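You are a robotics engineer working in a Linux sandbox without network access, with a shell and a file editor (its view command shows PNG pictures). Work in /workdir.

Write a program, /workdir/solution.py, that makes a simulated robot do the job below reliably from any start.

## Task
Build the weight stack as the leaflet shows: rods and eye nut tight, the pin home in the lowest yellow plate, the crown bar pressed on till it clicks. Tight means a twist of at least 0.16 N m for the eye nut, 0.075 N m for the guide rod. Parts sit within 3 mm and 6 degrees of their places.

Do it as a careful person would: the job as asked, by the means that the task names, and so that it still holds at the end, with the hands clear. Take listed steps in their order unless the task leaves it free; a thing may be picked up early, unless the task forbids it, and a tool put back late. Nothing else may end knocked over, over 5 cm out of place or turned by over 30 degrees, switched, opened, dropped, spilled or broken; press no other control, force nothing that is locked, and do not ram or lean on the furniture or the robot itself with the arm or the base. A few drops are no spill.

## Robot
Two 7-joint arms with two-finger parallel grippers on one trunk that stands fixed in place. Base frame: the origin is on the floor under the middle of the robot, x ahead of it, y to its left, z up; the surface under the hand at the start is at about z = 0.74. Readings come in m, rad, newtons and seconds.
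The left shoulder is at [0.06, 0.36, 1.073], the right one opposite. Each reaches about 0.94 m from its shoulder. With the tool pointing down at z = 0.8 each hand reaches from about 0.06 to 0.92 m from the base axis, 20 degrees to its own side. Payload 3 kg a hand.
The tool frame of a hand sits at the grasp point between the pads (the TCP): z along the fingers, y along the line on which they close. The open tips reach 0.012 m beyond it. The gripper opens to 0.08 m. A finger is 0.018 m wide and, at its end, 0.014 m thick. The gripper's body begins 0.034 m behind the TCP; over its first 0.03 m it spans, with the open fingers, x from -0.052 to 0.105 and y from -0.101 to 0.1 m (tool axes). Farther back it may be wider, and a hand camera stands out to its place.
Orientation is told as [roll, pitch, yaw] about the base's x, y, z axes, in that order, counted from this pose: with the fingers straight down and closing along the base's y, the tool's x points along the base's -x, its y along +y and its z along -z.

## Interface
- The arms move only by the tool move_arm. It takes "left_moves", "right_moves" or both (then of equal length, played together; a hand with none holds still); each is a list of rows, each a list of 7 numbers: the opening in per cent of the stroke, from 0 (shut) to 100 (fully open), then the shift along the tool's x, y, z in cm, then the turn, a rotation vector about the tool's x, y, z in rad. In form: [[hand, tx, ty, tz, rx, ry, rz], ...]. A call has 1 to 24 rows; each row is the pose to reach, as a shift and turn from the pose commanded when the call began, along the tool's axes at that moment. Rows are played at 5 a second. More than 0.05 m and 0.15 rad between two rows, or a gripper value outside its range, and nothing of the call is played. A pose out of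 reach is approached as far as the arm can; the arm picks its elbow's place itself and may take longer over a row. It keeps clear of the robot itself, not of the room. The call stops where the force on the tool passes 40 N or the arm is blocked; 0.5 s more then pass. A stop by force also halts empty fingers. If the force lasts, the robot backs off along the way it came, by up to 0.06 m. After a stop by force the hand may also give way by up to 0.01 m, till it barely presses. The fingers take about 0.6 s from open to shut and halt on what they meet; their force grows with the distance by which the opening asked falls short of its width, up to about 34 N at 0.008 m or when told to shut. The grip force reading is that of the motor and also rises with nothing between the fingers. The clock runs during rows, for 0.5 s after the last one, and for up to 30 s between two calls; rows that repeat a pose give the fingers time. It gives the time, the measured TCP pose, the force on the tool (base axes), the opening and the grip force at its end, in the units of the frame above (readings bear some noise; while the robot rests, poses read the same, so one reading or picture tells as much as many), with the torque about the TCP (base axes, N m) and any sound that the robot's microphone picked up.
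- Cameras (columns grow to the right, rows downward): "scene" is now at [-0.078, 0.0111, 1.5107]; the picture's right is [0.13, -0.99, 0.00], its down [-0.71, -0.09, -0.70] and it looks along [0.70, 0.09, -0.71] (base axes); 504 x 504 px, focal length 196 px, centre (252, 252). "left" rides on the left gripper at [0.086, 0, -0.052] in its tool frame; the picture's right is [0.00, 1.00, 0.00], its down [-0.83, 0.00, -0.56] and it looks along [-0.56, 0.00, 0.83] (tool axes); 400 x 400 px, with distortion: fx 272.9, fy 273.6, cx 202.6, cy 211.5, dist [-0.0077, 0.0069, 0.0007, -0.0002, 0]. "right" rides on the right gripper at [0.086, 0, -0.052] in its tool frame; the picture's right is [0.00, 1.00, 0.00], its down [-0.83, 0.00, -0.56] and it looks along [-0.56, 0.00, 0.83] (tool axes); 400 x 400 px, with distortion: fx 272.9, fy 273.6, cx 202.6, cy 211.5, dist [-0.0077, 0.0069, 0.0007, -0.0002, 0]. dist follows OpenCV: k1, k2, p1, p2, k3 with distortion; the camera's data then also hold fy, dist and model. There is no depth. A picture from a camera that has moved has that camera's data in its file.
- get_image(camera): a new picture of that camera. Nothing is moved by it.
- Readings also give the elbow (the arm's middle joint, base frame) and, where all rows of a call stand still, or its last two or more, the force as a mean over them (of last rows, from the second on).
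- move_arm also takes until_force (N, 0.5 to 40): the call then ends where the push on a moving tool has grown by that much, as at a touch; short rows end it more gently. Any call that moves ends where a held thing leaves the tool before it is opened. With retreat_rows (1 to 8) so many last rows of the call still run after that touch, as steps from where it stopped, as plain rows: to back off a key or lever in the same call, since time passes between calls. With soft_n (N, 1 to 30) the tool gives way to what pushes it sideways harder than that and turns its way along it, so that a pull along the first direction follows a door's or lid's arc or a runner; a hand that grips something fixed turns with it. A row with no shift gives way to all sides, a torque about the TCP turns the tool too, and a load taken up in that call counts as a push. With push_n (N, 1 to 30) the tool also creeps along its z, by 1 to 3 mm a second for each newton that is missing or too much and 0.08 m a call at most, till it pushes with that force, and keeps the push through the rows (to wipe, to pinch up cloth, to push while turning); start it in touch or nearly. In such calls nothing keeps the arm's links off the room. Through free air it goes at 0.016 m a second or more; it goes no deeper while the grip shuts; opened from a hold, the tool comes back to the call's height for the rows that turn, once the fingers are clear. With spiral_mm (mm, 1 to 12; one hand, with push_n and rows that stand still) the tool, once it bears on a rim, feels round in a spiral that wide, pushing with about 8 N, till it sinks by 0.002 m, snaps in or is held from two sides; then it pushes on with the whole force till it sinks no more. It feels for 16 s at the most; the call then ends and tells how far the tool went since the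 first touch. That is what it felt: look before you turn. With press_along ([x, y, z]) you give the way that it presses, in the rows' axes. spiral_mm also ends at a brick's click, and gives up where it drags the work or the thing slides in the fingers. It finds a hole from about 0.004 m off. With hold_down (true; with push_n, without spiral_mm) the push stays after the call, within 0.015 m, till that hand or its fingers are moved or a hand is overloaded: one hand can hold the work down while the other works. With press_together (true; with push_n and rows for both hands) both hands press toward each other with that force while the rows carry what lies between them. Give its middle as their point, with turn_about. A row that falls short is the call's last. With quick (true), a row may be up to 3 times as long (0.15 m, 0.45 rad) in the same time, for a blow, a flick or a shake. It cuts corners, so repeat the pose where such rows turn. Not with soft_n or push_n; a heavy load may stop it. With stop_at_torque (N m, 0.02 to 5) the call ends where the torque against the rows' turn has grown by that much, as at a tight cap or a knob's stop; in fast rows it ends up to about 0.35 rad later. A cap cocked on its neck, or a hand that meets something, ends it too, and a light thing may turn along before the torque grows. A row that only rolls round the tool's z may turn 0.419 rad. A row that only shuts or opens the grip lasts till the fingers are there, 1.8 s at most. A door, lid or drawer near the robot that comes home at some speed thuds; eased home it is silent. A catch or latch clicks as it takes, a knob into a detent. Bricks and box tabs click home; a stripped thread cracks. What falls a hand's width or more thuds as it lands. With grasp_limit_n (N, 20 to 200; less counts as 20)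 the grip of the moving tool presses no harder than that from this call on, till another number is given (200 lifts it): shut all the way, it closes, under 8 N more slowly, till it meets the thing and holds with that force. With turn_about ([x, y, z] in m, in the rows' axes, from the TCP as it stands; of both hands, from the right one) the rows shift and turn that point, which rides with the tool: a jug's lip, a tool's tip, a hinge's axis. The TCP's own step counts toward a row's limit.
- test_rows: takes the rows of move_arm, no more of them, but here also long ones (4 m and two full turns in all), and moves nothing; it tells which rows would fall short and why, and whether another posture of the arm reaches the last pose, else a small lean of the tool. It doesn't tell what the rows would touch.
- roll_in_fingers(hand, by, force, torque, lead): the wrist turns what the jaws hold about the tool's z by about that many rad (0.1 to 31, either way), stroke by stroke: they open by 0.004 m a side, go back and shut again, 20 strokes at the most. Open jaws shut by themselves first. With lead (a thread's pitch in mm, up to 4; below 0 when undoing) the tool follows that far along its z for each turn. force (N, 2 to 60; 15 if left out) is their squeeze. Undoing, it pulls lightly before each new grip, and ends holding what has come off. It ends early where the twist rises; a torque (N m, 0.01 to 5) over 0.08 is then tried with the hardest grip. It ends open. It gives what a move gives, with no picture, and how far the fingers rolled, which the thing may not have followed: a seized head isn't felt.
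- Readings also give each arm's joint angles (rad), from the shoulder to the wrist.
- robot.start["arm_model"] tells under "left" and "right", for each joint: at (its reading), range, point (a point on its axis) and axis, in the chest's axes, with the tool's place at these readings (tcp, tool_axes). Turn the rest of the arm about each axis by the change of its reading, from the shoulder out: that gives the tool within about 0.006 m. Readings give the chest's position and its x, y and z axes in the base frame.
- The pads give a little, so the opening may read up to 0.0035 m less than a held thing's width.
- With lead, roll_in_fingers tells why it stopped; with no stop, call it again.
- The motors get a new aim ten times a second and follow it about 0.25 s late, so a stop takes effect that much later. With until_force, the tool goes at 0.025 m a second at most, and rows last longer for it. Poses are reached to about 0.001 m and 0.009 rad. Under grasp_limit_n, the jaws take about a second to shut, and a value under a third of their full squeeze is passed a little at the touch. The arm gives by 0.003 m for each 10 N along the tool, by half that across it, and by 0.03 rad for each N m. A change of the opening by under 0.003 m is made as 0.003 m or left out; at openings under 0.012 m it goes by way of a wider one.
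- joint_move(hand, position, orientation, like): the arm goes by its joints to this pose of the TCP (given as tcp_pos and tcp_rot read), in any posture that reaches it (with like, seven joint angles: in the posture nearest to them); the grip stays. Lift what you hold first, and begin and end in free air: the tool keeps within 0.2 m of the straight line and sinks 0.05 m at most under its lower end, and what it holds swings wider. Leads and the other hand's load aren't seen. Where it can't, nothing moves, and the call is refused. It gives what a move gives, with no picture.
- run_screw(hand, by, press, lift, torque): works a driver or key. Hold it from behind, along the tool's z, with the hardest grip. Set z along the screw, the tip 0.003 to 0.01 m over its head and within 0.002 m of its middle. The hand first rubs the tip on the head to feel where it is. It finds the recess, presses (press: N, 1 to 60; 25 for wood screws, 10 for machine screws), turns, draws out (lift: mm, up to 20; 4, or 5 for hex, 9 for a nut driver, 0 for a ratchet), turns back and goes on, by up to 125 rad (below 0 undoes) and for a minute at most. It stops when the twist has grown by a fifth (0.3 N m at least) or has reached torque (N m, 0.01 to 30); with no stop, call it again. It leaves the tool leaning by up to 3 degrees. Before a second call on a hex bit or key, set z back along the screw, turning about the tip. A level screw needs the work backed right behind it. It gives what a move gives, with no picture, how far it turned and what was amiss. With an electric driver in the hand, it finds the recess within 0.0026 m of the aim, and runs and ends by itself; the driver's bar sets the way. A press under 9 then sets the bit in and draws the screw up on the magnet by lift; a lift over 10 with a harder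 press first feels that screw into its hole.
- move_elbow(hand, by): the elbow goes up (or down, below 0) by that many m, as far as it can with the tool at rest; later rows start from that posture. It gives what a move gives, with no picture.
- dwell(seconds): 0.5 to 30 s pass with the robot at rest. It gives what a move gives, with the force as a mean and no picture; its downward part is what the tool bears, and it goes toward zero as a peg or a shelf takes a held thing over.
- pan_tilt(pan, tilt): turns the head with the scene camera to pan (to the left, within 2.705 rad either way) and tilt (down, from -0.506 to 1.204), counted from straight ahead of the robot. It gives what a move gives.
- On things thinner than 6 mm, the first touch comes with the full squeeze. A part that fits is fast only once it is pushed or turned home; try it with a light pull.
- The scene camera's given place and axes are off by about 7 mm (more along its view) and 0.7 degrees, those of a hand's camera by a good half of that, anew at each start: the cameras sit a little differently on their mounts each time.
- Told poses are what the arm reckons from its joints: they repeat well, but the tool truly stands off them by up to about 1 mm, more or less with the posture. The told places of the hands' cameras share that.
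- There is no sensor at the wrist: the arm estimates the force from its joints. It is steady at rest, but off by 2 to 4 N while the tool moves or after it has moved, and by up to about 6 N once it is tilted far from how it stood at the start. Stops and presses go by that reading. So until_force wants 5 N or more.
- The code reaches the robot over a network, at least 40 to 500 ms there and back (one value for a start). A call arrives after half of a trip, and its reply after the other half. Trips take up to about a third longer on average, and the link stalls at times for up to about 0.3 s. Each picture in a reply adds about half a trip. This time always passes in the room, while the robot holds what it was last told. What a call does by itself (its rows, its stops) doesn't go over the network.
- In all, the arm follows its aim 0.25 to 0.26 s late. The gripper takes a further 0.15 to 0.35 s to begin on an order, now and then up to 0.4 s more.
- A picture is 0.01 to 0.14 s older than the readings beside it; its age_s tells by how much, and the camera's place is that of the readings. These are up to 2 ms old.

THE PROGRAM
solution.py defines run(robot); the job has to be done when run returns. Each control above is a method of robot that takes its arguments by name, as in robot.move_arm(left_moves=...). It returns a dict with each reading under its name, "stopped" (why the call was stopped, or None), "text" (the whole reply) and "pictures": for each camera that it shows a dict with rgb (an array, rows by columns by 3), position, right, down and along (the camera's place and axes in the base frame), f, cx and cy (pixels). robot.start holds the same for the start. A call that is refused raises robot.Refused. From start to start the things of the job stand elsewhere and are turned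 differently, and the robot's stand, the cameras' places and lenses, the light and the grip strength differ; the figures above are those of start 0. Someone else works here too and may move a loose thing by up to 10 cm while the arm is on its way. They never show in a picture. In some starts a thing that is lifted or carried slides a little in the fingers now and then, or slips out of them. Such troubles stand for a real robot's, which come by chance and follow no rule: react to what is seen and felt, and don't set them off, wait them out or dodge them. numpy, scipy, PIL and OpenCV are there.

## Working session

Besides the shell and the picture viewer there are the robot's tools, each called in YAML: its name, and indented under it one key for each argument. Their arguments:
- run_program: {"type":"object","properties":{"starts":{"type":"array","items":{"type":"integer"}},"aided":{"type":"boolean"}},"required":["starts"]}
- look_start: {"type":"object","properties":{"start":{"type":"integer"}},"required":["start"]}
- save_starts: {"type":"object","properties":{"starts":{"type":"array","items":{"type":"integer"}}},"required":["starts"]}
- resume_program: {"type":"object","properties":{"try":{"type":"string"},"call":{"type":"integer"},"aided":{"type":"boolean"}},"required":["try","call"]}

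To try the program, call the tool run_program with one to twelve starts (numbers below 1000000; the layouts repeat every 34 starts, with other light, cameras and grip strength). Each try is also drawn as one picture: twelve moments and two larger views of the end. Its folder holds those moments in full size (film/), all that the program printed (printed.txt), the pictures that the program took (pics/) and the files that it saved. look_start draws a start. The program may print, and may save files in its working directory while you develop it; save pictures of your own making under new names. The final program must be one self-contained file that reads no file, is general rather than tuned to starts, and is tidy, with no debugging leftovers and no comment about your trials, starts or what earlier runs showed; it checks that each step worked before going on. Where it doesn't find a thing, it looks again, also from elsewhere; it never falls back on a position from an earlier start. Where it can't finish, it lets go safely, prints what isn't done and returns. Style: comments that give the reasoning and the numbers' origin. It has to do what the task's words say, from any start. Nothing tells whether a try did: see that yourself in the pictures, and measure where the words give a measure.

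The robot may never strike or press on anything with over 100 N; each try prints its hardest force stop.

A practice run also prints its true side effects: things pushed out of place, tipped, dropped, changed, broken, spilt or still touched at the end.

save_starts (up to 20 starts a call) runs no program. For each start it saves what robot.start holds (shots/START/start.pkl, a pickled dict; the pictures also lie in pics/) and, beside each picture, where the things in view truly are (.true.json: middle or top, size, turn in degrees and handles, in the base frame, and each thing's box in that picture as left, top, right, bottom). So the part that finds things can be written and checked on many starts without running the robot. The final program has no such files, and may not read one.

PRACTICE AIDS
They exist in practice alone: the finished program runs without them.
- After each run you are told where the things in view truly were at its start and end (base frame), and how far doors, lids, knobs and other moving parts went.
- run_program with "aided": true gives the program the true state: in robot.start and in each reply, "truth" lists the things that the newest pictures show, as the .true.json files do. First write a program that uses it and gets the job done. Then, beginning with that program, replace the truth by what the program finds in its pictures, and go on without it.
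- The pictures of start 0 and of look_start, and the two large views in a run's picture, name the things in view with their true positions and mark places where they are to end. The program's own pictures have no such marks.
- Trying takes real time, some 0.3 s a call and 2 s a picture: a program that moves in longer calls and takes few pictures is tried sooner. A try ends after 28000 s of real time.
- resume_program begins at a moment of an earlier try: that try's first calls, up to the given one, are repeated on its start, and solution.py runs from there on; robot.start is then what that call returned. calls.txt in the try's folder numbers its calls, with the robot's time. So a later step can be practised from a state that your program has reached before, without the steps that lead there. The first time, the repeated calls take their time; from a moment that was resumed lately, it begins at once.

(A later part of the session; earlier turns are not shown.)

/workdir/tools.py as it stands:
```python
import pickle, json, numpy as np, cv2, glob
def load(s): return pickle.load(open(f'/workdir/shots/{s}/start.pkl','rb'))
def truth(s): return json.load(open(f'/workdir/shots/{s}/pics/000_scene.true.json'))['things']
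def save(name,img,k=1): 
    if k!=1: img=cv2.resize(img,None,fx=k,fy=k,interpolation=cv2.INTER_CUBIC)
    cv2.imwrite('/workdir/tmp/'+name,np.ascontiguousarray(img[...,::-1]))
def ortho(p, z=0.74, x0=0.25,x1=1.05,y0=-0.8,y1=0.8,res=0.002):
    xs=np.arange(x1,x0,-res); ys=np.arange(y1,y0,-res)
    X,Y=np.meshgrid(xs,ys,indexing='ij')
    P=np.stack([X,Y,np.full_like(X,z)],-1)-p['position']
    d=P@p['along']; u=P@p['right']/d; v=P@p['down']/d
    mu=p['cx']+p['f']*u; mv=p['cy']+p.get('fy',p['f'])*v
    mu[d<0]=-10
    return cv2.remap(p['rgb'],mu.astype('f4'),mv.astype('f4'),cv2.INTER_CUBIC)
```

View /workdir/tmp/m0.png

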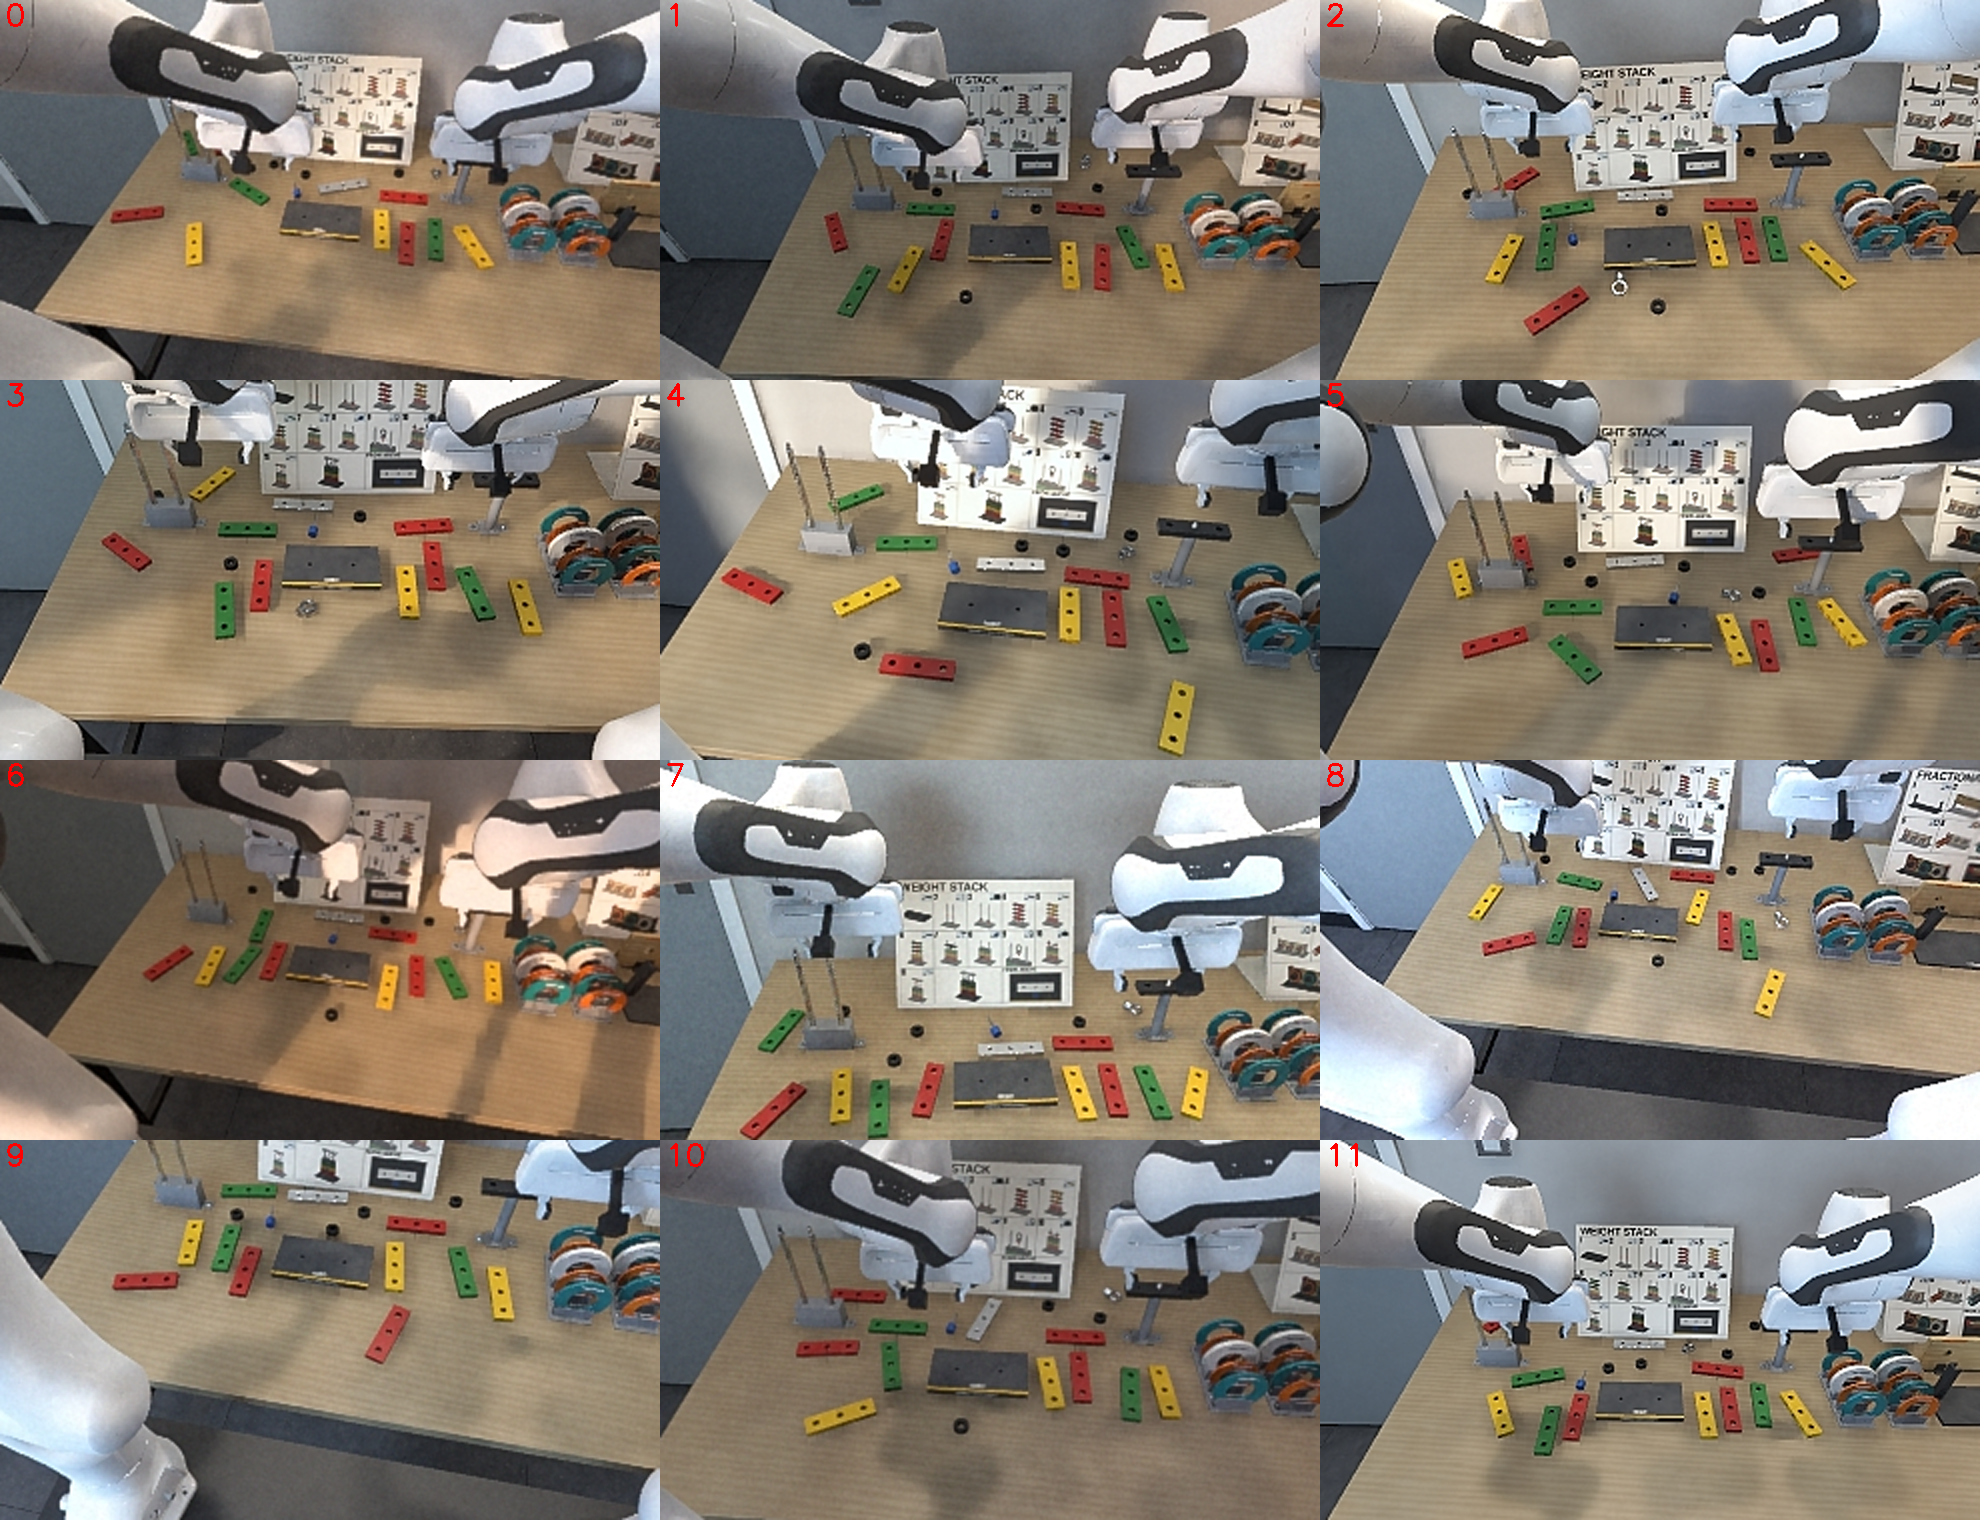

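```bash
cd /workdir; cat >> tools.py <<'E'
def ray(p,u,v):
    d=p['along']+p['right']*(u-p['cx'])/p['f']+p['down']*(v-p['cy'])/p.get('fy',p['f'])
    return d/np.linalg.norm(d)
def onz(p,u,v,z):
    d=ray(p,u,v); return p['position']+d*(z-p['position'][2])/d[2]
E
python3 -c "
from tools import *
np.set_printoptions(precision=3,suppress=True)
p=load(0)['pictures']
for u,v in [(335,205),(820,205),(435,378),(738,378),(434,522),(785,522),(524,446),(671,445)]:
    print(u,v,onz(p['left'],399.5-(u+.5)/2.3,399.5-(v+.5)/2.3,0.74),onz(p['left'],399.5-(u+.5)/2.3,399.5-(v+.5)/2.3,0.755))
for u,v in [(305,435),(400,455),(880,412)]:
    print(onz(p['scene'],120+u/5,150+v/5,.74))
for s in range(34):
    d=load(s); t=truth(s)
    a=np.array([x['centre'] for x in t])
    print(s,d['left_tcp_pos'],d['right_tcp_pos'],d['chest position'],'z',t[0]['foot_top_z'],'head',[ (x['centre'],x['yaw']) for x in t if x['name']=='head plate'], a.min(0)[:2],a.max(0)[:2], d['pictures']['left']['f'],d['pictures']['scene']['f'])
print([x for x in truth(6) if x['name']=='eye nut'],[x for x in truth(8) if x['name']=='eye nut'])
"
cat > solution.py <<'E'
import numpy as np, cv2, pickle
from scipy.spatial.transform import Rotation as Rot
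R0=np.diag([-1.,1,-1])
def Rm(rpy): return Rot.from_euler('xyz',rpy).as_matrix()@R0
class Arm:
    def __init__(s,robot,name):
        s.r=robot; s.n=name; s.sync(robot.start); s.g=100
    def sync(s,d):
        s.p=np.array(d[s.n+'_tcp_pos']); s.R=Rm(d[s.n+'_tcp_rot'])
    def go(s,p,R,g=None,**kw):
        if g is not None: s.g=g
        dp=s.R.T@(np.array(p)-s.p); rv=Rot.from_matrix(s.R.T@R).as_rotvec()
        n=max(1,int(np.ceil(max(np.linalg.norm(dp)/0.04,np.linalg.norm(rv)/0.13))))
        rows=[[s.g,*(dp*100*k/n),*(rv*k/n)] for k in range(1,n+1)]
        rows+=[rows[-1]]*min(2,24-n)
        d=s.r.move_arm(**{s.n+'_moves':[[float(x) for x in r] for r in rows]},**kw)
        s.p=np.array(p,float); s.R=R
        print(s.n,'want',np.round(p,4),'got',d[s.n+'_tcp_pos'],d[s.n+'_tcp_rot'],d['stopped'],d['t'],list(d['pictures']))
        if d['stopped']: s.sync(d)
        return d
def run(robot):
    print([a for a in dir(robot) if not a.startswith('_')])
    L=Arm(robot,'left'); Rr=Arm(robot,'right')
    Rr.go([0.45,-0.35,1.1],Rm([0,0,0]))
    for p in [(0.74,0.2,1.0),(0.76,0.1,1.03),(0.76,0.0,1.03),(0.76,0.0,0.95),(0.76,0.1,0.95),(0.76,0.2,0.95),(0.74,0.2,0.88),(0.74,0.1,0.88),(0.74,0.0,0.88)]:
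        d=L.go(p,Rm([0,-0.55,0]))
    print(d['text'])
    d=robot.get_image(camera='left')
    print(d['text'])
    print(d.keys())
E
```

```text
335 205 [0.876 0.308 0.74 ] [0.856 0.304 0.755]
820 205 [ 0.876 -0.12   0.74 ] [ 0.855 -0.106  0.755]
435 378 [0.681 0.217 0.74 ] [0.668 0.216 0.755]
738 378 [0.68  0.002 0.74 ] [0.668 0.011 0.755]
434 522 [0.568 0.216 0.74 ] [0.561 0.215 0.755]
785 522 [0.568 0.002 0.74 ] [0.561 0.011 0.755]
524 446 [0.623 0.158 0.74 ] [0.614 0.16  0.755]
671 445 [0.624 0.061 0.74 ] [0.614 0.067 0.755]
[0.746 0.546 0.74 ]
[0.727 0.422 0.74 ]
[ 0.878 -0.136  0.74 ]
0 [0.4849, 0.2051, 1.0344] [0.5438, -0.2059, 1.0052] [0.0, 0.0001, 1.0732] z [0.74, 0.752] head [([0.745, -0.245, 0.82], -90.0)] [ 0.497 -0.264] [0.892 0.593] 272.9 196.3
1 [0.5079, 0.122, 1.0164] [0.5863, -0.2954, 1.0051] [-0.0002, -0.0001, 1.0731] z [0.74, 0.752] head [([0.695, -0.395, 0.82], -90.0)] [ 0.407 -0.416] [0.774 0.407] 272.9 199.4
2 [0.6193, 0.1607, 0.9962] [0.5925, -0.2529, 1.0261] [-0.0, 0.0001, 1.073] z [0.74, 0.752] head [([0.695, -0.395, 0.82], -90.0)] [ 0.407 -0.423] [0.894 0.408] 272.9 219.7
3 [0.5055, 0.1935, 1.0659] [0.5532, -0.2337, 0.9835] [0.0, 0.0001, 1.0731] z [0.74, 0.752] head [([0.695, -0.345, 0.82], -90.0)] [ 0.448 -0.372] [0.88  0.456] 272.9 234.4
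4 [0.5729, 0.1474, 1.0379] [0.5764, -0.2933, 1.0349] [0.0, -0.0001, 1.0729] z [0.74, 0.752] head [([0.695, -0.295, 0.82], -90.0)] [ 0.374 -0.295] [0.863 0.545] 272.9 257.7
5 [0.6652, 0.168, 1.0065] [0.503, -0.2674, 1.0616] [0.0001, 0.0002, 1.0731] z [0.74, 0.752] head [([0.695, -0.395, 0.82], -90.0)] [ 0.478 -0.427] [0.812 0.433] 272.9 233.4
6 [0.5251, 0.1494, 1.0499] [0.4883, -0.1882, 1.0437] [-0.0, 0.0, 1.073] z [0.74, 0.752] head [([0.745, -0.245, 0.82], -90.0)] [ 0.464 -0.291] [0.828 0.516] 272.9 201.8
7 [0.609, 0.1798, 1.078] [0.4992, -0.2871, 1.0836] [-0.0002, -0.0001, 1.0731] z [0.74, 0.752] head [([0.745, -0.445, 0.82], -90.0)] [ 0.564 -0.468] [0.848 0.393] 272.9 250.8
8 [0.581, 0.2788, 0.9987] [0.5686, -0.2284, 1.0758] [-0.0, 0.0, 1.073] z [0.74, 0.752] head [([0.745, -0.245, 0.82], -90.0)] [ 0.428 -0.262] [0.853 0.544] 272.9 191.2
9 [0.6334, 0.2621, 1.0259] [0.4595, -0.229, 1.031] [0.0001, -0.0002, 1.0731] z [0.74, 0.752] head [([0.695, -0.195, 0.82], -90.0)] [ 0.407 -0.202] [0.797 0.514] 272.9 233.9
10 [0.5087, 0.1326, 1.0035] [0.48, -0.2194, 1.0678] [-0.0001, 0.0, 1.0729] z [0.74, 0.752] head [([0.695, -0.295, 0.82], -90.0)] [ 0.429 -0.312] [0.785 0.391] 272.9 243.9
11 [0.5552, 0.2022, 1.0043] [0.5564, -0.3131, 0.9964] [0.0001, -0.0001, 1.0732] z [0.74, 0.752] head [([0.745, -0.345, 0.82], -90.0)] [ 0.526 -0.361] [0.92  0.411] 272.9 215.2
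12 [0.5699, 0.2332, 1.0751] [0.5218, -0.1388, 0.9847] [-0.0001, -0.0002, 1.0731] z [0.74, 0.752] head [([0.745, -0.245, 0.82], -90.0)] [ 0.426 -0.245] [0.901 0.559] 272.9 226.2
13 [0.5786, 0.2642, 1.0314] [0.5842, -0.2299, 0.9979] [-0.0002, 0.0001, 1.073] z [0.74, 0.752] head [([0.795, -0.295, 0.82], -90.0)] [ 0.49  -0.312] [0.924 0.548] 272.9 224.0
14 [0.5522, 0.1999, 1.0222] [0.6513, -0.2507, 1.0229] [0.0001, -0.0001, 1.073] z [0.74, 0.752] head [([0.745, -0.245, 0.82], -90.0)] [ 0.566 -0.32 ] [0.903 0.571] 272.9 225.6
15 [0.5434, 0.2286, 1.0672] [0.6097, -0.2913, 0.9863] [0.0, 0.0, 1.073] z [0.74, 0.752] head [([0.745, -0.345, 0.82], -90.0)] [ 0.468 -0.345] [0.916 0.462] 272.9 202.9
16 [0.5596, 0.2755, 1.0707] [0.6239, -0.2356, 0.9941] [0.0001, 0.0002, 1.073] z [0.74, 0.752] head [([0.695, -0.295, 0.82], -90.0)] [ 0.396 -0.331] [0.841 0.539] 272.9 245.2
17 [0.6421, 0.2123, 1.0078] [0.4581, -0.2578, 1.0362] [-0.0001, -0.0001, 1.0731] z [0.74, 0.752] head [([0.695, -0.295, 0.82], -90.0)] [ 0.453 -0.309] [0.83  0.569] 272.9 226.3
18 [0.4379, 0.4074, 0.9926] [0.613, -0.1482, 1.0542] [0.0001, -0.0, 1.073] z [0.74, 0.752] head [([0.695, -0.195, 0.82], -90.0)] [ 0.426 -0.223] [0.857 0.638] 272.9 220.5
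19 [0.5126, 0.3652, 1.0658] [0.6743, -0.124, 1.0062] [-0.0001, -0.0, 1.0728] z [0.74, 0.752] head [([0.695, -0.195, 0.82], -90.0)] [ 0.458 -0.219] [0.866 0.646] 272.9 203.0
20 [0.4702, 0.217, 1.0536] [0.56, -0.2392, 0.9912] [0.0002, -0.0, 1.073] z [0.74, 0.752] head [([0.745, -0.295, 0.82], -90.0)] [ 0.415 -0.353] [0.884 0.488] 272.9 218.1
21 [0.6204, 0.1444, 1.0438] [0.436, -0.2835, 1.0846] [0.0002, -0.0001, 1.073] z [0.74, 0.752] head [([0.795, -0.345, 0.82], -90.0)] [ 0.472 -0.358] [0.888 0.442] 272.9 231.3
22 [0.508, 0.2109, 1.0582] [0.5004, -0.2036, 1.0127] [-0.0001, -0.0001, 1.0729] z [0.74, 0.752] head [([0.745, -0.245, 0.82], -90.0)] [ 0.416 -0.245] [0.94  0.523] 272.9 216.1
23 [0.5781, 0.1696, 1.0162] [0.61, -0.2477, 1.0032] [-0.0, -0.0, 1.0731] z [0.74, 0.752] head [([0.695, -0.395, 0.82], -90.0)] [ 0.439 -0.422] [0.858 0.399] 272.9 216.9
24 [0.6151, 0.2509, 1.0758] [0.4576, -0.2499, 0.9844] [0.0001, 0.0002, 1.073] z [0.74, 0.752] head [([0.795, -0.295, 0.82], -90.0)] [ 0.603 -0.322] [0.906 0.507] 272.9 194.5
25 [0.5495, 0.2886, 1.0016] [0.4918, -0.1514, 1.0563] [-0.0, -0.0001, 1.0729] z [0.74, 0.752] head [([0.795, -0.295, 0.82], -90.0)] [ 0.59  -0.329] [0.92  0.447] 272.9 198.9
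26 [0.4529, 0.2477, 1.0659] [0.6367, -0.1996, 1.026] [0.0, -0.0, 1.0729] z [0.74, 0.752] head [([0.745, -0.195, 0.82], -90.0)] [ 0.527 -0.201] [0.858 0.641] 272.9 243.8
27 [0.5533, 0.1419, 1.0878] [0.5527, -0.2501, 1.0432] [-0.0, -0.0, 1.0729] z [0.74, 0.752] head [([0.745, -0.295, 0.82], -90.0)] [ 0.424 -0.295] [0.864 0.546] 272.9 221.5
28 [0.5624, 0.1842, 1.0769] [0.5767, -0.2602, 1.0693] [0.0, 0.0, 1.073] z [0.74, 0.752] head [([0.745, -0.295, 0.82], -90.0)] [ 0.551 -0.333] [0.89  0.536] 272.9 223.4
29 [0.5242, 0.1776, 1.0034] [0.5262, -0.3214, 1.0836] [0.0, -0.0002, 1.073] z [0.74, 0.752] head [([0.745, -0.395, 0.82], -90.0)] [ 0.545 -0.445] [0.875 0.417] 272.9 218.6
30 [0.6266, 0.309, 1.0364] [0.5832, -0.2556, 1.0469] [0.0001, -0.0001, 1.0731] z [0.74, 0.752] head [([0.795, -0.345, 0.82], -90.0)] [ 0.472 -0.367] [0.941 0.459] 272.9 242.2
31 [0.6238, 0.1688, 1.0268] [0.6481, -0.2438, 0.9823] [0.0, 0.0, 1.0731] z [0.74, 0.752] head [([0.795, -0.295, 0.82], -90.0)] [ 0.514 -0.356] [0.921 0.518] 272.9 220.3
32 [0.5789, 0.3027, 1.0455] [0.5482, -0.1523, 1.0548] [0.0, 0.0, 1.0731] z [0.74, 0.752] head [([0.745, -0.195, 0.82], -90.0)] [ 0.456 -0.237] [0.88  0.612] 272.9 247.5
33 [0.4992, 0.1295, 1.0239] [0.5294, -0.3706, 1.0883] [0.0, 0.0001, 1.073] z [0.74, 0.752] head [([0.745, -0.395, 0.82], -90.0)] [ 0.428 -0.395] [0.879 0.437] 272.9 253.6
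[{'name': 'eye nut', 'centre': [0.819, -0.23, 0.748], 'size': [0.036, 0.021, 0.046], 'yaw': -117.0, 'tilt': 104, 'foot_top_z': [0.732, 0.763]}] [{'name': 'eye nut', 'centre': [0.661, -0.262, 0.748], 'size': [0.036, 0.021, 0.046], 'yaw': -66.0, 'tilt': 104, 'foot_top_z': [0.732, 0.763]}]
```

run_program:
  starts: [0]

```text
start 0: the program ran to its end; ended at 17 s after 11 calls; force stops 0; side effects: none; picture: runs/004_start0/film.png
truly, at the start (base frame, m): red stack plate middle [0.884, 0.419, 0.746], turned 112.0 degrees; red stack plate middle [0.566, -0.106, 0.746], turned -3.0 degrees; red stack plate middle [0.573, 0.593, 0.746], turned 106.0 degrees; red stack plate middle [0.725, -0.1, 0.746], turned -91.0 degrees; yellow stack plate middle [0.602, -0.044, 0.746], turned 2.0 degrees; yellow stack plate middle [0.497, 0.41, 0.746], turned -160.0 degrees; yellow stack plate middle [0.574, -0.264, 0.746], turned -159.0 degrees; green stack plate middle [0.892, 0.577, 0.746], turned 33.0 degrees; green stack plate middle [0.587, -0.176, 0.746], turned -3.0 degrees; green stack plate middle [0.696, 0.326, 0.746], turned 58.0 degrees; head plate middle [0.745, -0.245, 0.82], turned -90.0 degrees; selector pin middle [0.72, 0.197, 0.751], turned -70.0 degrees; rubber buffer middle [0.82, 0.283, 0.747], turned 45.0 degrees; rubber buffer middle [0.786, 0.181, 0.747], turned -82.0 degrees; rubber buffer middle [0.794, 0.346, 0.747], turned -66.0 degrees; rubber buffer middle [0.825, -0.088, 0.747], turned -178.0 degrees
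truly, at the end (base frame, m): red stack plate middle [0.566, -0.106, 0.746], turned -3.0 degrees; red stack plate middle [0.573, 0.593, 0.746], turned 106.0 degrees; red stack plate middle [0.725, -0.1, 0.746], turned -91.0 degrees; yellow stack plate middle [0.602, -0.044, 0.746], turned 2.0 degrees; yellow stack plate middle [0.497, 0.41, 0.746], turned -160.0 degrees; yellow stack plate middle [0.574, -0.264, 0.746], turned -159.0 degrees; green stack plate middle [0.587, -0.176, 0.746], turned -3.0 degrees; green stack plate middle [0.696, 0.326, 0.746], turned 58.0 degrees; head plate middle [0.745, -0.245, 0.82], turned -90.0 degrees; rubber buffer middle [0.825, -0.088, 0.747], turned -178.0 degrees; eye nut middle [0.84, -0.196, 0.748], turned 84.0 degrees; crown bar middle [0.749, 0.068, 0.746], turned -70.0 degrees; grip trainer base middle [0.61, 0.11, 0.749], turned -90.0 degrees; weight stack leaflet middle [0.964, 0.089, 0.873], turned -89.0 degrees; teal quarter-kilo plate middle [0.565, -0.388, 0.792], turned -90.0 degrees; orange eighth-kilo plate middle [0.601, -0.387, 0.788], turned -90.0 degrees
['Refused', 'start']
right want [ 0.45 -0.35  1.1 ] got [0.4497, -0.3501, 1.0995] [0.0, 0.0, 0.002] None 2.0 []
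left want [0.74 0.2  1.  ] got [0.7402, 0.1993, 1.0] [0.0, -0.55, 0.0] None 4.4 []
left want [0.76 0.1  1.03] got [0.76, 0.0996, 1.0306] [0.0, -0.55, 0.0] None 5.9 []
left want [0.76 0.   1.03] got [0.7602, -0.0004, 1.0297] [0.0, -0.55, 0.0] None 7.5 []
left want [0.76 0.   0.95] got [0.7599, -0.0008, 0.9504] [0.0, -0.55, 0.0] None 9.1 []
left want [0.76 0.1  0.95] got [0.76, 0.0992, 0.95] [-0.002, -0.55, 0.0] None 10.7 []
left want [0.76 0.2  0.95] got [0.7599, 0.1999, 0.9499] [0.0, -0.55, 0.0] None 12.3 []
left want [0.74 0.2  0.88] got [0.7399, 0.1999, 0.8798] [0.0, -0.55, 0.0] None 13.7 []
left want [0.74 0.1  0.88] got [0.7399, 0.0997, 0.8797] [0.0, -0.55, 0.0] None 15.3 []
left want [0.74 0.   0.88] got [0.7401, -0.0004, 0.8798] [0.0, -0.55, 0.0] None 16.9 []
t: 16.9
left_tcp_pos: [0.7401, -0.0004, 0.8798]
left_tcp_rot: [0.0, -0.55, 0.0]
left_force: [0.4, -0.7, -2.2]
left_mean force: [0.51, -0.71, -2.04]
left_wrist_torque: [0.06, 0.12, -0.21]
left_gripper_width: 0.08
left_grasp_force: 0.1
left_joint angles: [0.62, 0.757, -0.159, 1.618, -0.51, 0.33, 0.979]
left_elbow: [0.292, 0.2101, 1.247]
right_tcp_pos: [0.4494, -0.35, 1.0996]
right_tcp_rot: [0.0, 0.0, 0.002]
right_force: [-1.2, 0.8, 0.5]
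right_mean force: [-1.12, 1.02, 0.57]
right_wrist_torque: [0.04, -0.12, -0.02]
right_gripper_width: 0.08
right_grasp_force: 0.2
right_joint angles: [0.11, -0.511, -0.075, 2.503, -0.04, 1.15, 0.059]
right_elbow: [-0.0219, -0.3751, 1.3889]
left joints allow a turn about the tool's z of: [4.887, -1.92]
chest position: [0.0, 0.0, 1.0732]
chest axes: [[1.0, -0.0001, 0.0], [0.0001, 1.0, 0.0], [0.0, 0.0, 1.0]]
head pan, tilt: [0.129, 0.792]
taken
dict_keys(['stopped', 'text', 'taken', 'pictures'])
```

```bash
cd /workdir; python3 - <<'E'
s=open('solution.py').read()
s=s[:s.index('def run')]+'''
def run(robot):
    L=Arm(robot,'left'); Rr=Arm(robot,'right')
    Rr.go([0.45,-0.35,1.1],Rm([0,0,0]))
    def shot(c='left'):
        d=robot.get_image(camera=c); return d
    for p in [(0.78,0.22,1.03),(0.85,0.22,1.03),(0.85,0.1,1.03),(0.85,-0.02,1.03),(0.83,-0.02,0.95),(0.83,0.1,0.95),(0.83,0.22,0.95),(0.8,0.22,0.87),(0.8,0.1,0.87),(0.8,-0.02,0.87)]:
        d=L.go(p,Rm([0,-0.55,0]))
        shot()
    L.go((0.6,0.3,1.08),Rm([0,0,0]))
    L.go((0.65,0.48,1.08),Rm([0,0,0])); shot()
    L.go((0.58,0.48,1.0),Rm([0,-0.5,0])); shot()
    L.go((0.62,0.48,0.88),Rm([0,-0.5,0])); shot()
    L.go((0.58,0.48,1.0),Rm([0,0,0]))
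    Rr.go([0.65,-0.245,0.93],Rm([0,-0.4,0])); shot('right')
    Rr.go([0.65,-0.245,1.0],Rm([0,0,0]))
    Rr.go([0.82,-0.17,1.0],Rm([0,0,0]));shot('right')
    shot('scene')
'''
open('solution.py','w').write(s)
E
```

```text
(no output)
```

run_program:
  starts: [0]

```text
start 0: the program ran to its end; ended at 38 s after 35 calls; force stops 0; side effects: none; picture: runs/005_start0/film.png
truly, at the start (base frame, m): red stack plate middle [0.884, 0.419, 0.746], turned 112.0 degrees; red stack plate middle [0.566, -0.106, 0.746], turned -3.0 degrees; red stack plate middle [0.573, 0.593, 0.746], turned 106.0 degrees; red stack plate middle [0.725, -0.1, 0.746], turned -91.0 degrees; yellow stack plate middle [0.602, -0.044, 0.746], turned 2.0 degrees; yellow stack plate middle [0.497, 0.41, 0.746], turned -160.0 degrees; yellow stack plate middle [0.574, -0.264, 0.746], turned -159.0 degrees; green stack plate middle [0.892, 0.577, 0.746], turned 33.0 degrees; green stack plate middle [0.587, -0.176, 0.746], turned -3.0 degrees; green stack plate middle [0.696, 0.326, 0.746], turned 58.0 degrees; head plate middle [0.745, -0.245, 0.82], turned -90.0 degrees; selector pin middle [0.72, 0.197, 0.751], turned -70.0 degrees; rubber buffer middle [0.82, 0.283, 0.747], turned 45.0 degrees; rubber buffer middle [0.786, 0.181, 0.747], turned -82.0 degrees; rubber buffer middle [0.794, 0.346, 0.747], turned -66.0 degrees; rubber buffer middle [0.825, -0.088, 0.747], turned -178.0 degrees
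truly, at the end (base frame, m): red stack plate middle [0.884, 0.419, 0.746], turned 112.0 degrees; red stack plate middle [0.566, -0.106, 0.746], turned -3.0 degrees; red stack plate middle [0.573, 0.593, 0.746], turned 106.0 degrees; red stack plate middle [0.725, -0.1, 0.746], turned -91.0 degrees; yellow stack plate middle [0.602, -0.044, 0.746], turned 2.0 degrees; yellow stack plate middle [0.497, 0.41, 0.746], turned -160.0 degrees; yellow stack plate middle [0.574, -0.264, 0.746], turned -159.0 degrees; green stack plate middle [0.892, 0.577, 0.746], turned 33.0 degrees; green stack plate middle [0.587, -0.176, 0.746], turned -3.0 degrees; green stack plate middle [0.696, 0.326, 0.746], turned 58.0 degrees; head plate middle [0.745, -0.245, 0.82], turned -90.0 degrees; rubber buffer middle [0.82, 0.283, 0.747], turned 45.0 degrees; rubber buffer middle [0.794, 0.346, 0.747], turned -66.0 degrees; rubber buffer middle [0.825, -0.088, 0.747], turned -178.0 degrees; eye nut middle [0.84, -0.196, 0.748], turned 84.0 degrees; crown bar middle [0.749, 0.068, 0.746], turned -70.0 degrees
right want [ 0.45 -0.35  1.1 ] got [0.4497, -0.3501, 1.0995] [0.0, 0.0, 0.002] None 2.0 []
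left want [0.78 0.22 1.03] got [0.7796, 0.2194, 1.0305] [0.0, -0.55, 0.004] None 4.6 []
left want [0.85 0.22 1.03] got [0.8498, 0.22, 1.03] [0.0, -0.55, 0.004] None 6.1 []
left want [0.85 0.1  1.03] got [0.8502, 0.0997, 1.0303] [0.0, -0.551, 0.003] None 7.8 []
left want [ 0.85 -0.02  1.03] got [0.8503, -0.0207, 1.03] [0.0, -0.551, 0.003] None 9.5 []
left want [ 0.83 -0.02  0.95] got [0.83, -0.0207, 0.9502] [0.0, -0.551, 0.003] None 11.2 []
left want [0.83 0.1  0.95] got [0.83, 0.0994, 0.9506] [0.0, -0.551, 0.002] None 13.0 []
left want [0.83 0.22 0.95] got [0.8302, 0.2196, 0.9506] [0.0, -0.551, 0.003] None 14.7 []
left want [0.8  0.22 0.87] got [0.8, 0.2195, 0.8701] [0.0, -0.551, 0.002] None 16.4 []
left want [0.8  0.1  0.87] got [0.7997, 0.0997, 0.8708] [0.0, -0.551, 0.002] None 18.1 []
left want [ 0.8  -0.02  0.87] got [0.7999, -0.0207, 0.87] [0.0, -0.551, 0.003] None 19.9 []
left want [0.6  0.3  1.08] got [0.6, 0.2998, 1.0803] [0.0, -0.002, 0.0] None 23.2 []
left want [0.65 0.48 1.08] got [0.6501, 0.48, 1.0805] [0.0, 0.0, -0.002] None 25.2 []
left want [0.58 0.48 1.  ] got [0.5801, 0.4798, 1.0006] [0.003, -0.498, -0.005] None 27.1 []
left want [0.62 0.48 0.88] got [0.6205, 0.4795, 0.88] [0.002, -0.498, -0.005] None 29.0 []
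left want [0.58 0.48 1.  ] got [0.58, 0.4796, 1.0007] [-0.002, 0.002, 0.002] None 31.1 []
right want [ 0.65  -0.245  0.93 ] got [0.6493, -0.245, 0.9297] [0.002, -0.4, -0.004] None 33.7 []
right want [ 0.65  -0.245  1.   ] got [0.6497, -0.245, 1.0001] [-0.002, 0.0, 0.002] None 35.6 []
right want [ 0.82 -0.17  1.  ] got [0.82, -0.1701, 0.9996] [-0.002, -0.002, 0.002] None 37.7 []
```

```bash
cd /workdir; ls runs/005_start0 runs/005_start0/pics | head -60; cat > mont.py <<'E'
import sys,cv2,glob,numpy as np
# usage: mont.py out cols scale files...
out,cols,k=sys.argv[1],int(sys.argv[2]),float(sys.argv[3])
ims=[]
for f in sys.argv[4:]:
    im=cv2.imread(f)
    if 'scene' not in f and ('left' in f or 'right' in f): im=im[::-1,::-1]
    im=cv2.resize(np.ascontiguousarray(im),(int(400*k),int(400*k)),interpolation=cv2.INTER_CUBIC if k>=1 else cv2.INTER_AREA)
    cv2.putText(im,f.split('/')[-1][:-4],(3,14),0,0.5,(0,0,255),1)
    ims.append(im)
while len(ims)%cols: ims.append(ims[0]*0)
cv2.imwrite('/workdir/tmp/'+out,np.vstack([np.hstack(ims[i:i+cols]) for i in range(0,len(ims),cols)]))
E
python3 mont.py a.png 3 1.6 $(ls runs/005_start0/pics/*left.png | sed -n '2,11p' | grep -v XXX | head -10 | tail -9)
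```

```text
runs/005_start0:
calls.txt
film
film.png
pics
printed.txt
solution.py

runs/005_start0/pics:
000_left.json
000_left.png
000_right.json
000_right.png
000_scene.json
000_scene.png
003_left.json
003_left.png
006_left.json
006_left.png
008_left.json
008_left.png
010_left.json
010_left.png
013_left.json
013_left.png
015_left.json
015_left.png
017_left.json
017_left.png
020_left.json
020_left.png
022_left.json
022_left.png
024_left.json
024_left.png
028_left.json
028_left.png
030_left.json
030_left.png
033_left.json
033_left.png
036_right.json
036_right.png
040_right.json
040_right.png
041_scene.json
041_scene.png
```

View /workdir/tmp/a.png

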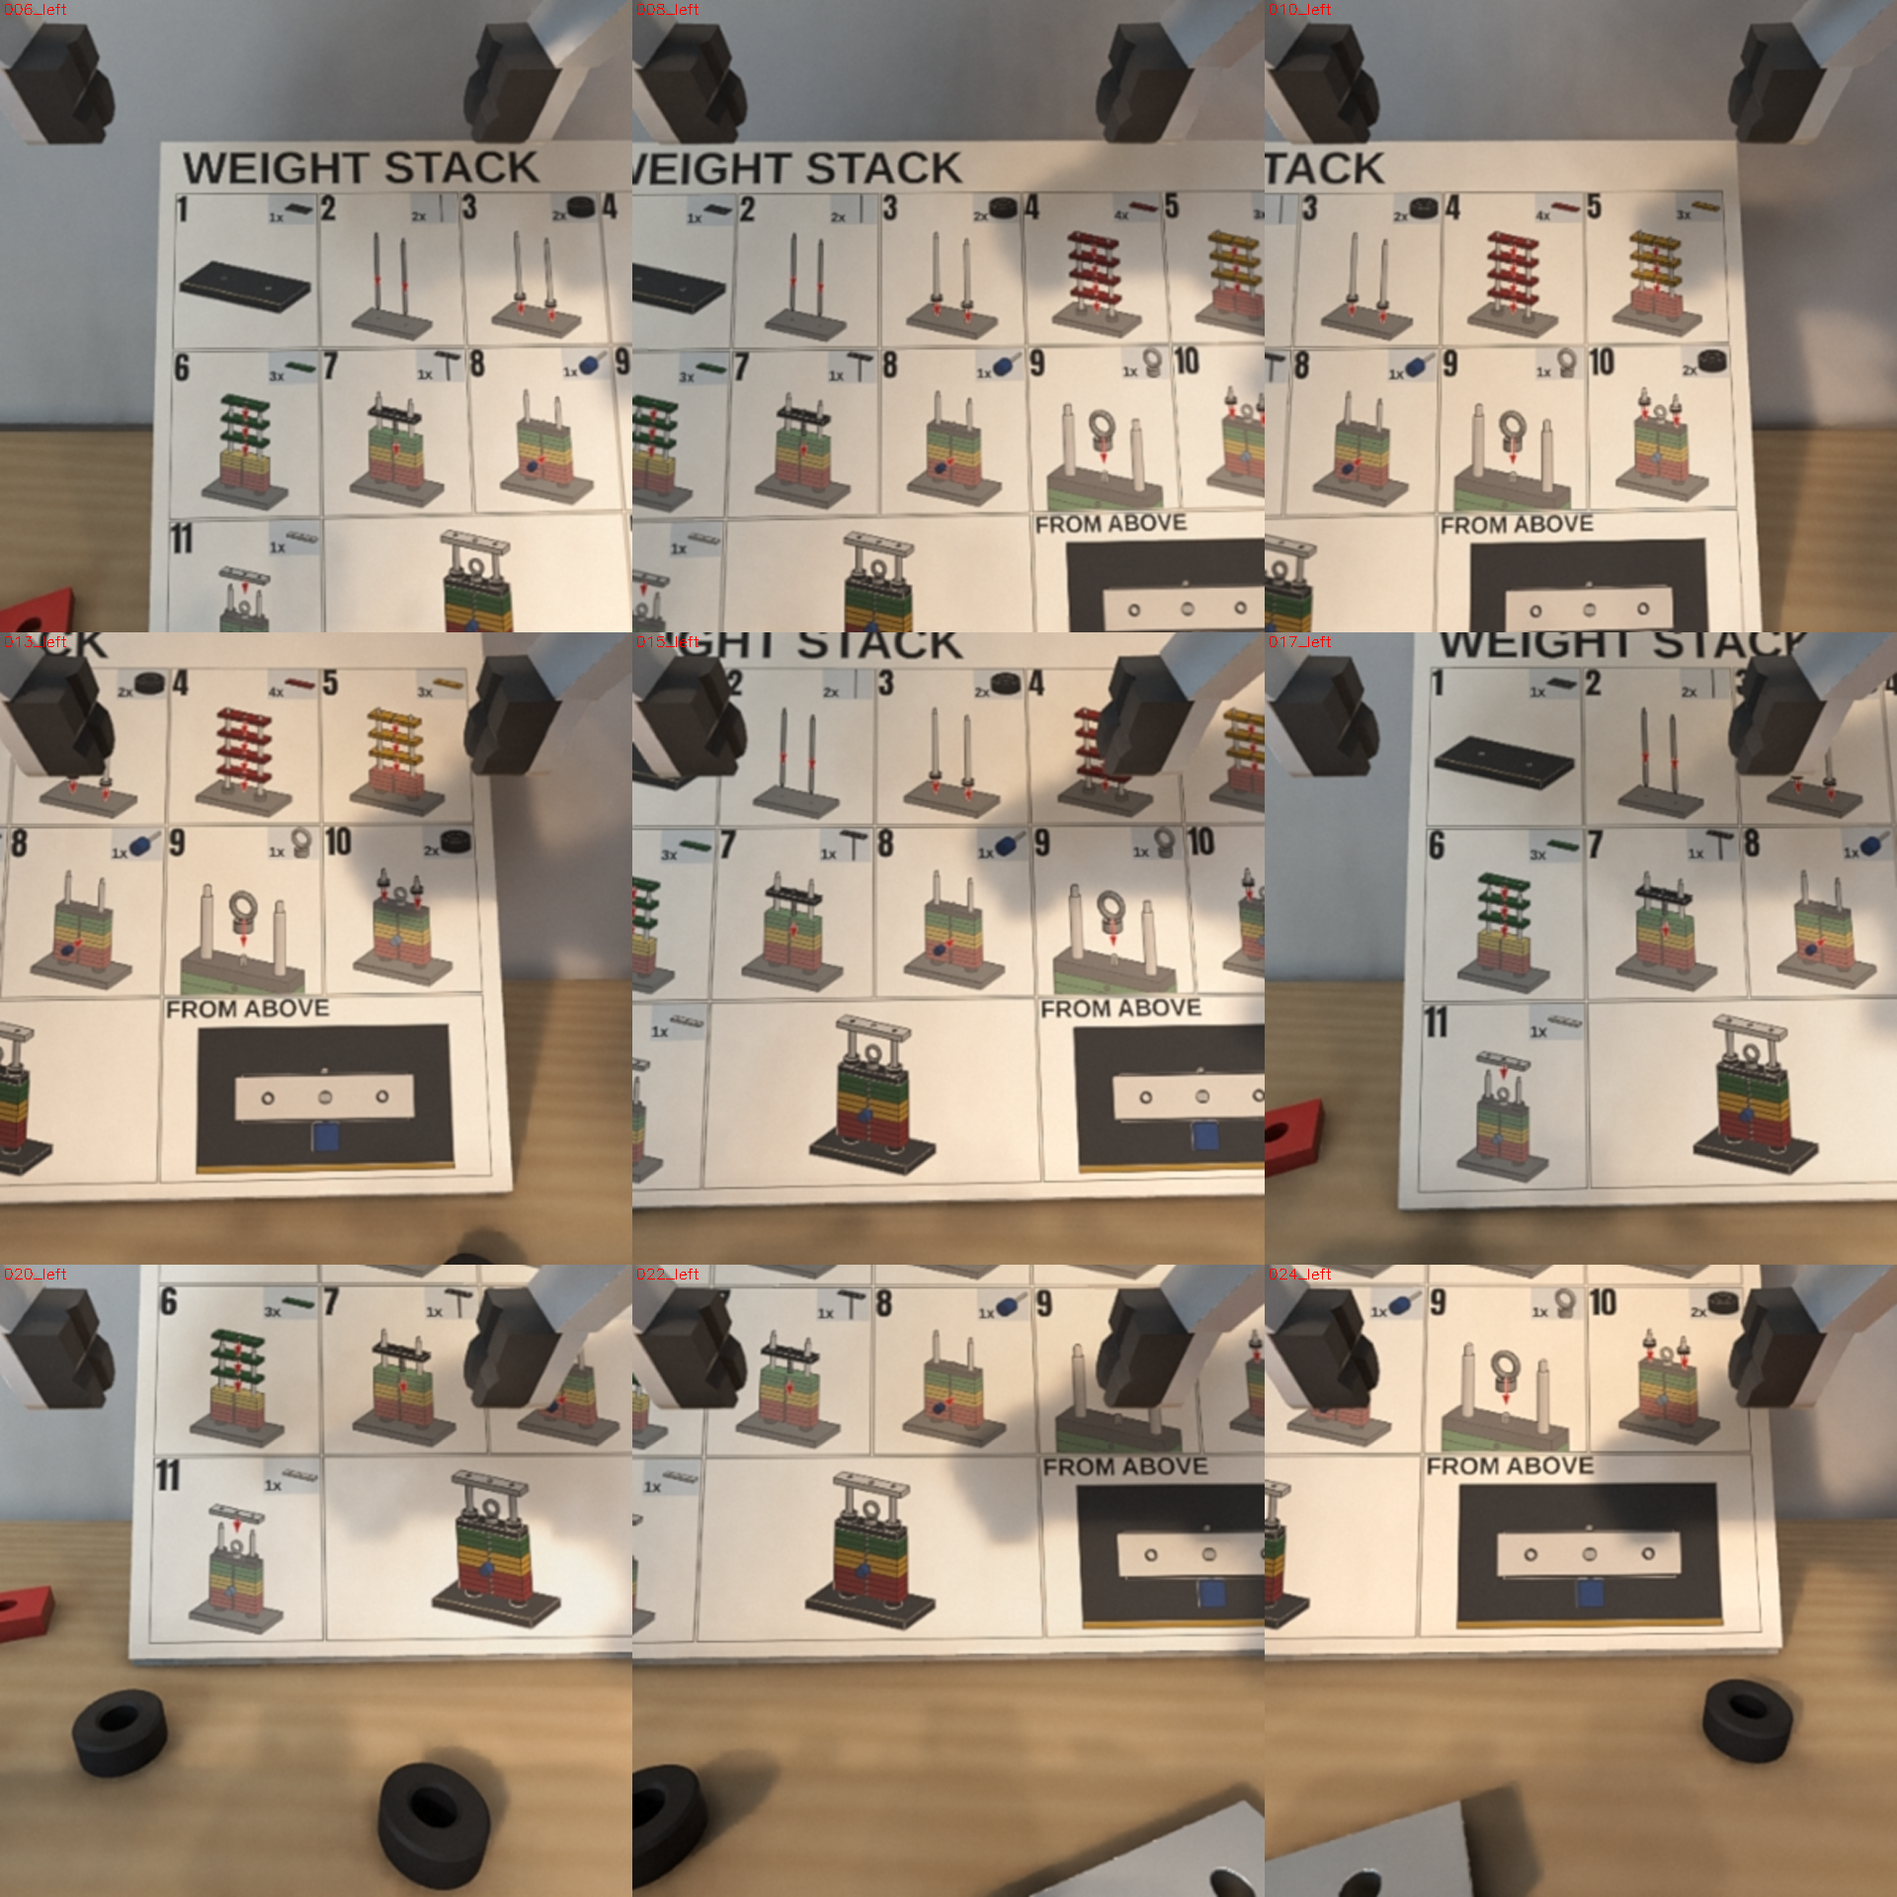

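```bash
cd /workdir
P=runs/005_start0/pics; python3 mont.py a.png 3 1.6 $P/028_left.png $P/030_left.png $P/033_left.png $P/036_right.png $P/040_right.png $P/041_scene.png; cat runs/005_start0/calls.txt | head -8
```

```text
1 2.0 s move_arm
2 4.6 s move_arm
3 4.6 s get_image
4 6.1 s move_arm
5 6.2 s get_image
6 7.8 s move_arm
7 7.9 s get_image
8 9.5 s move_arm
```

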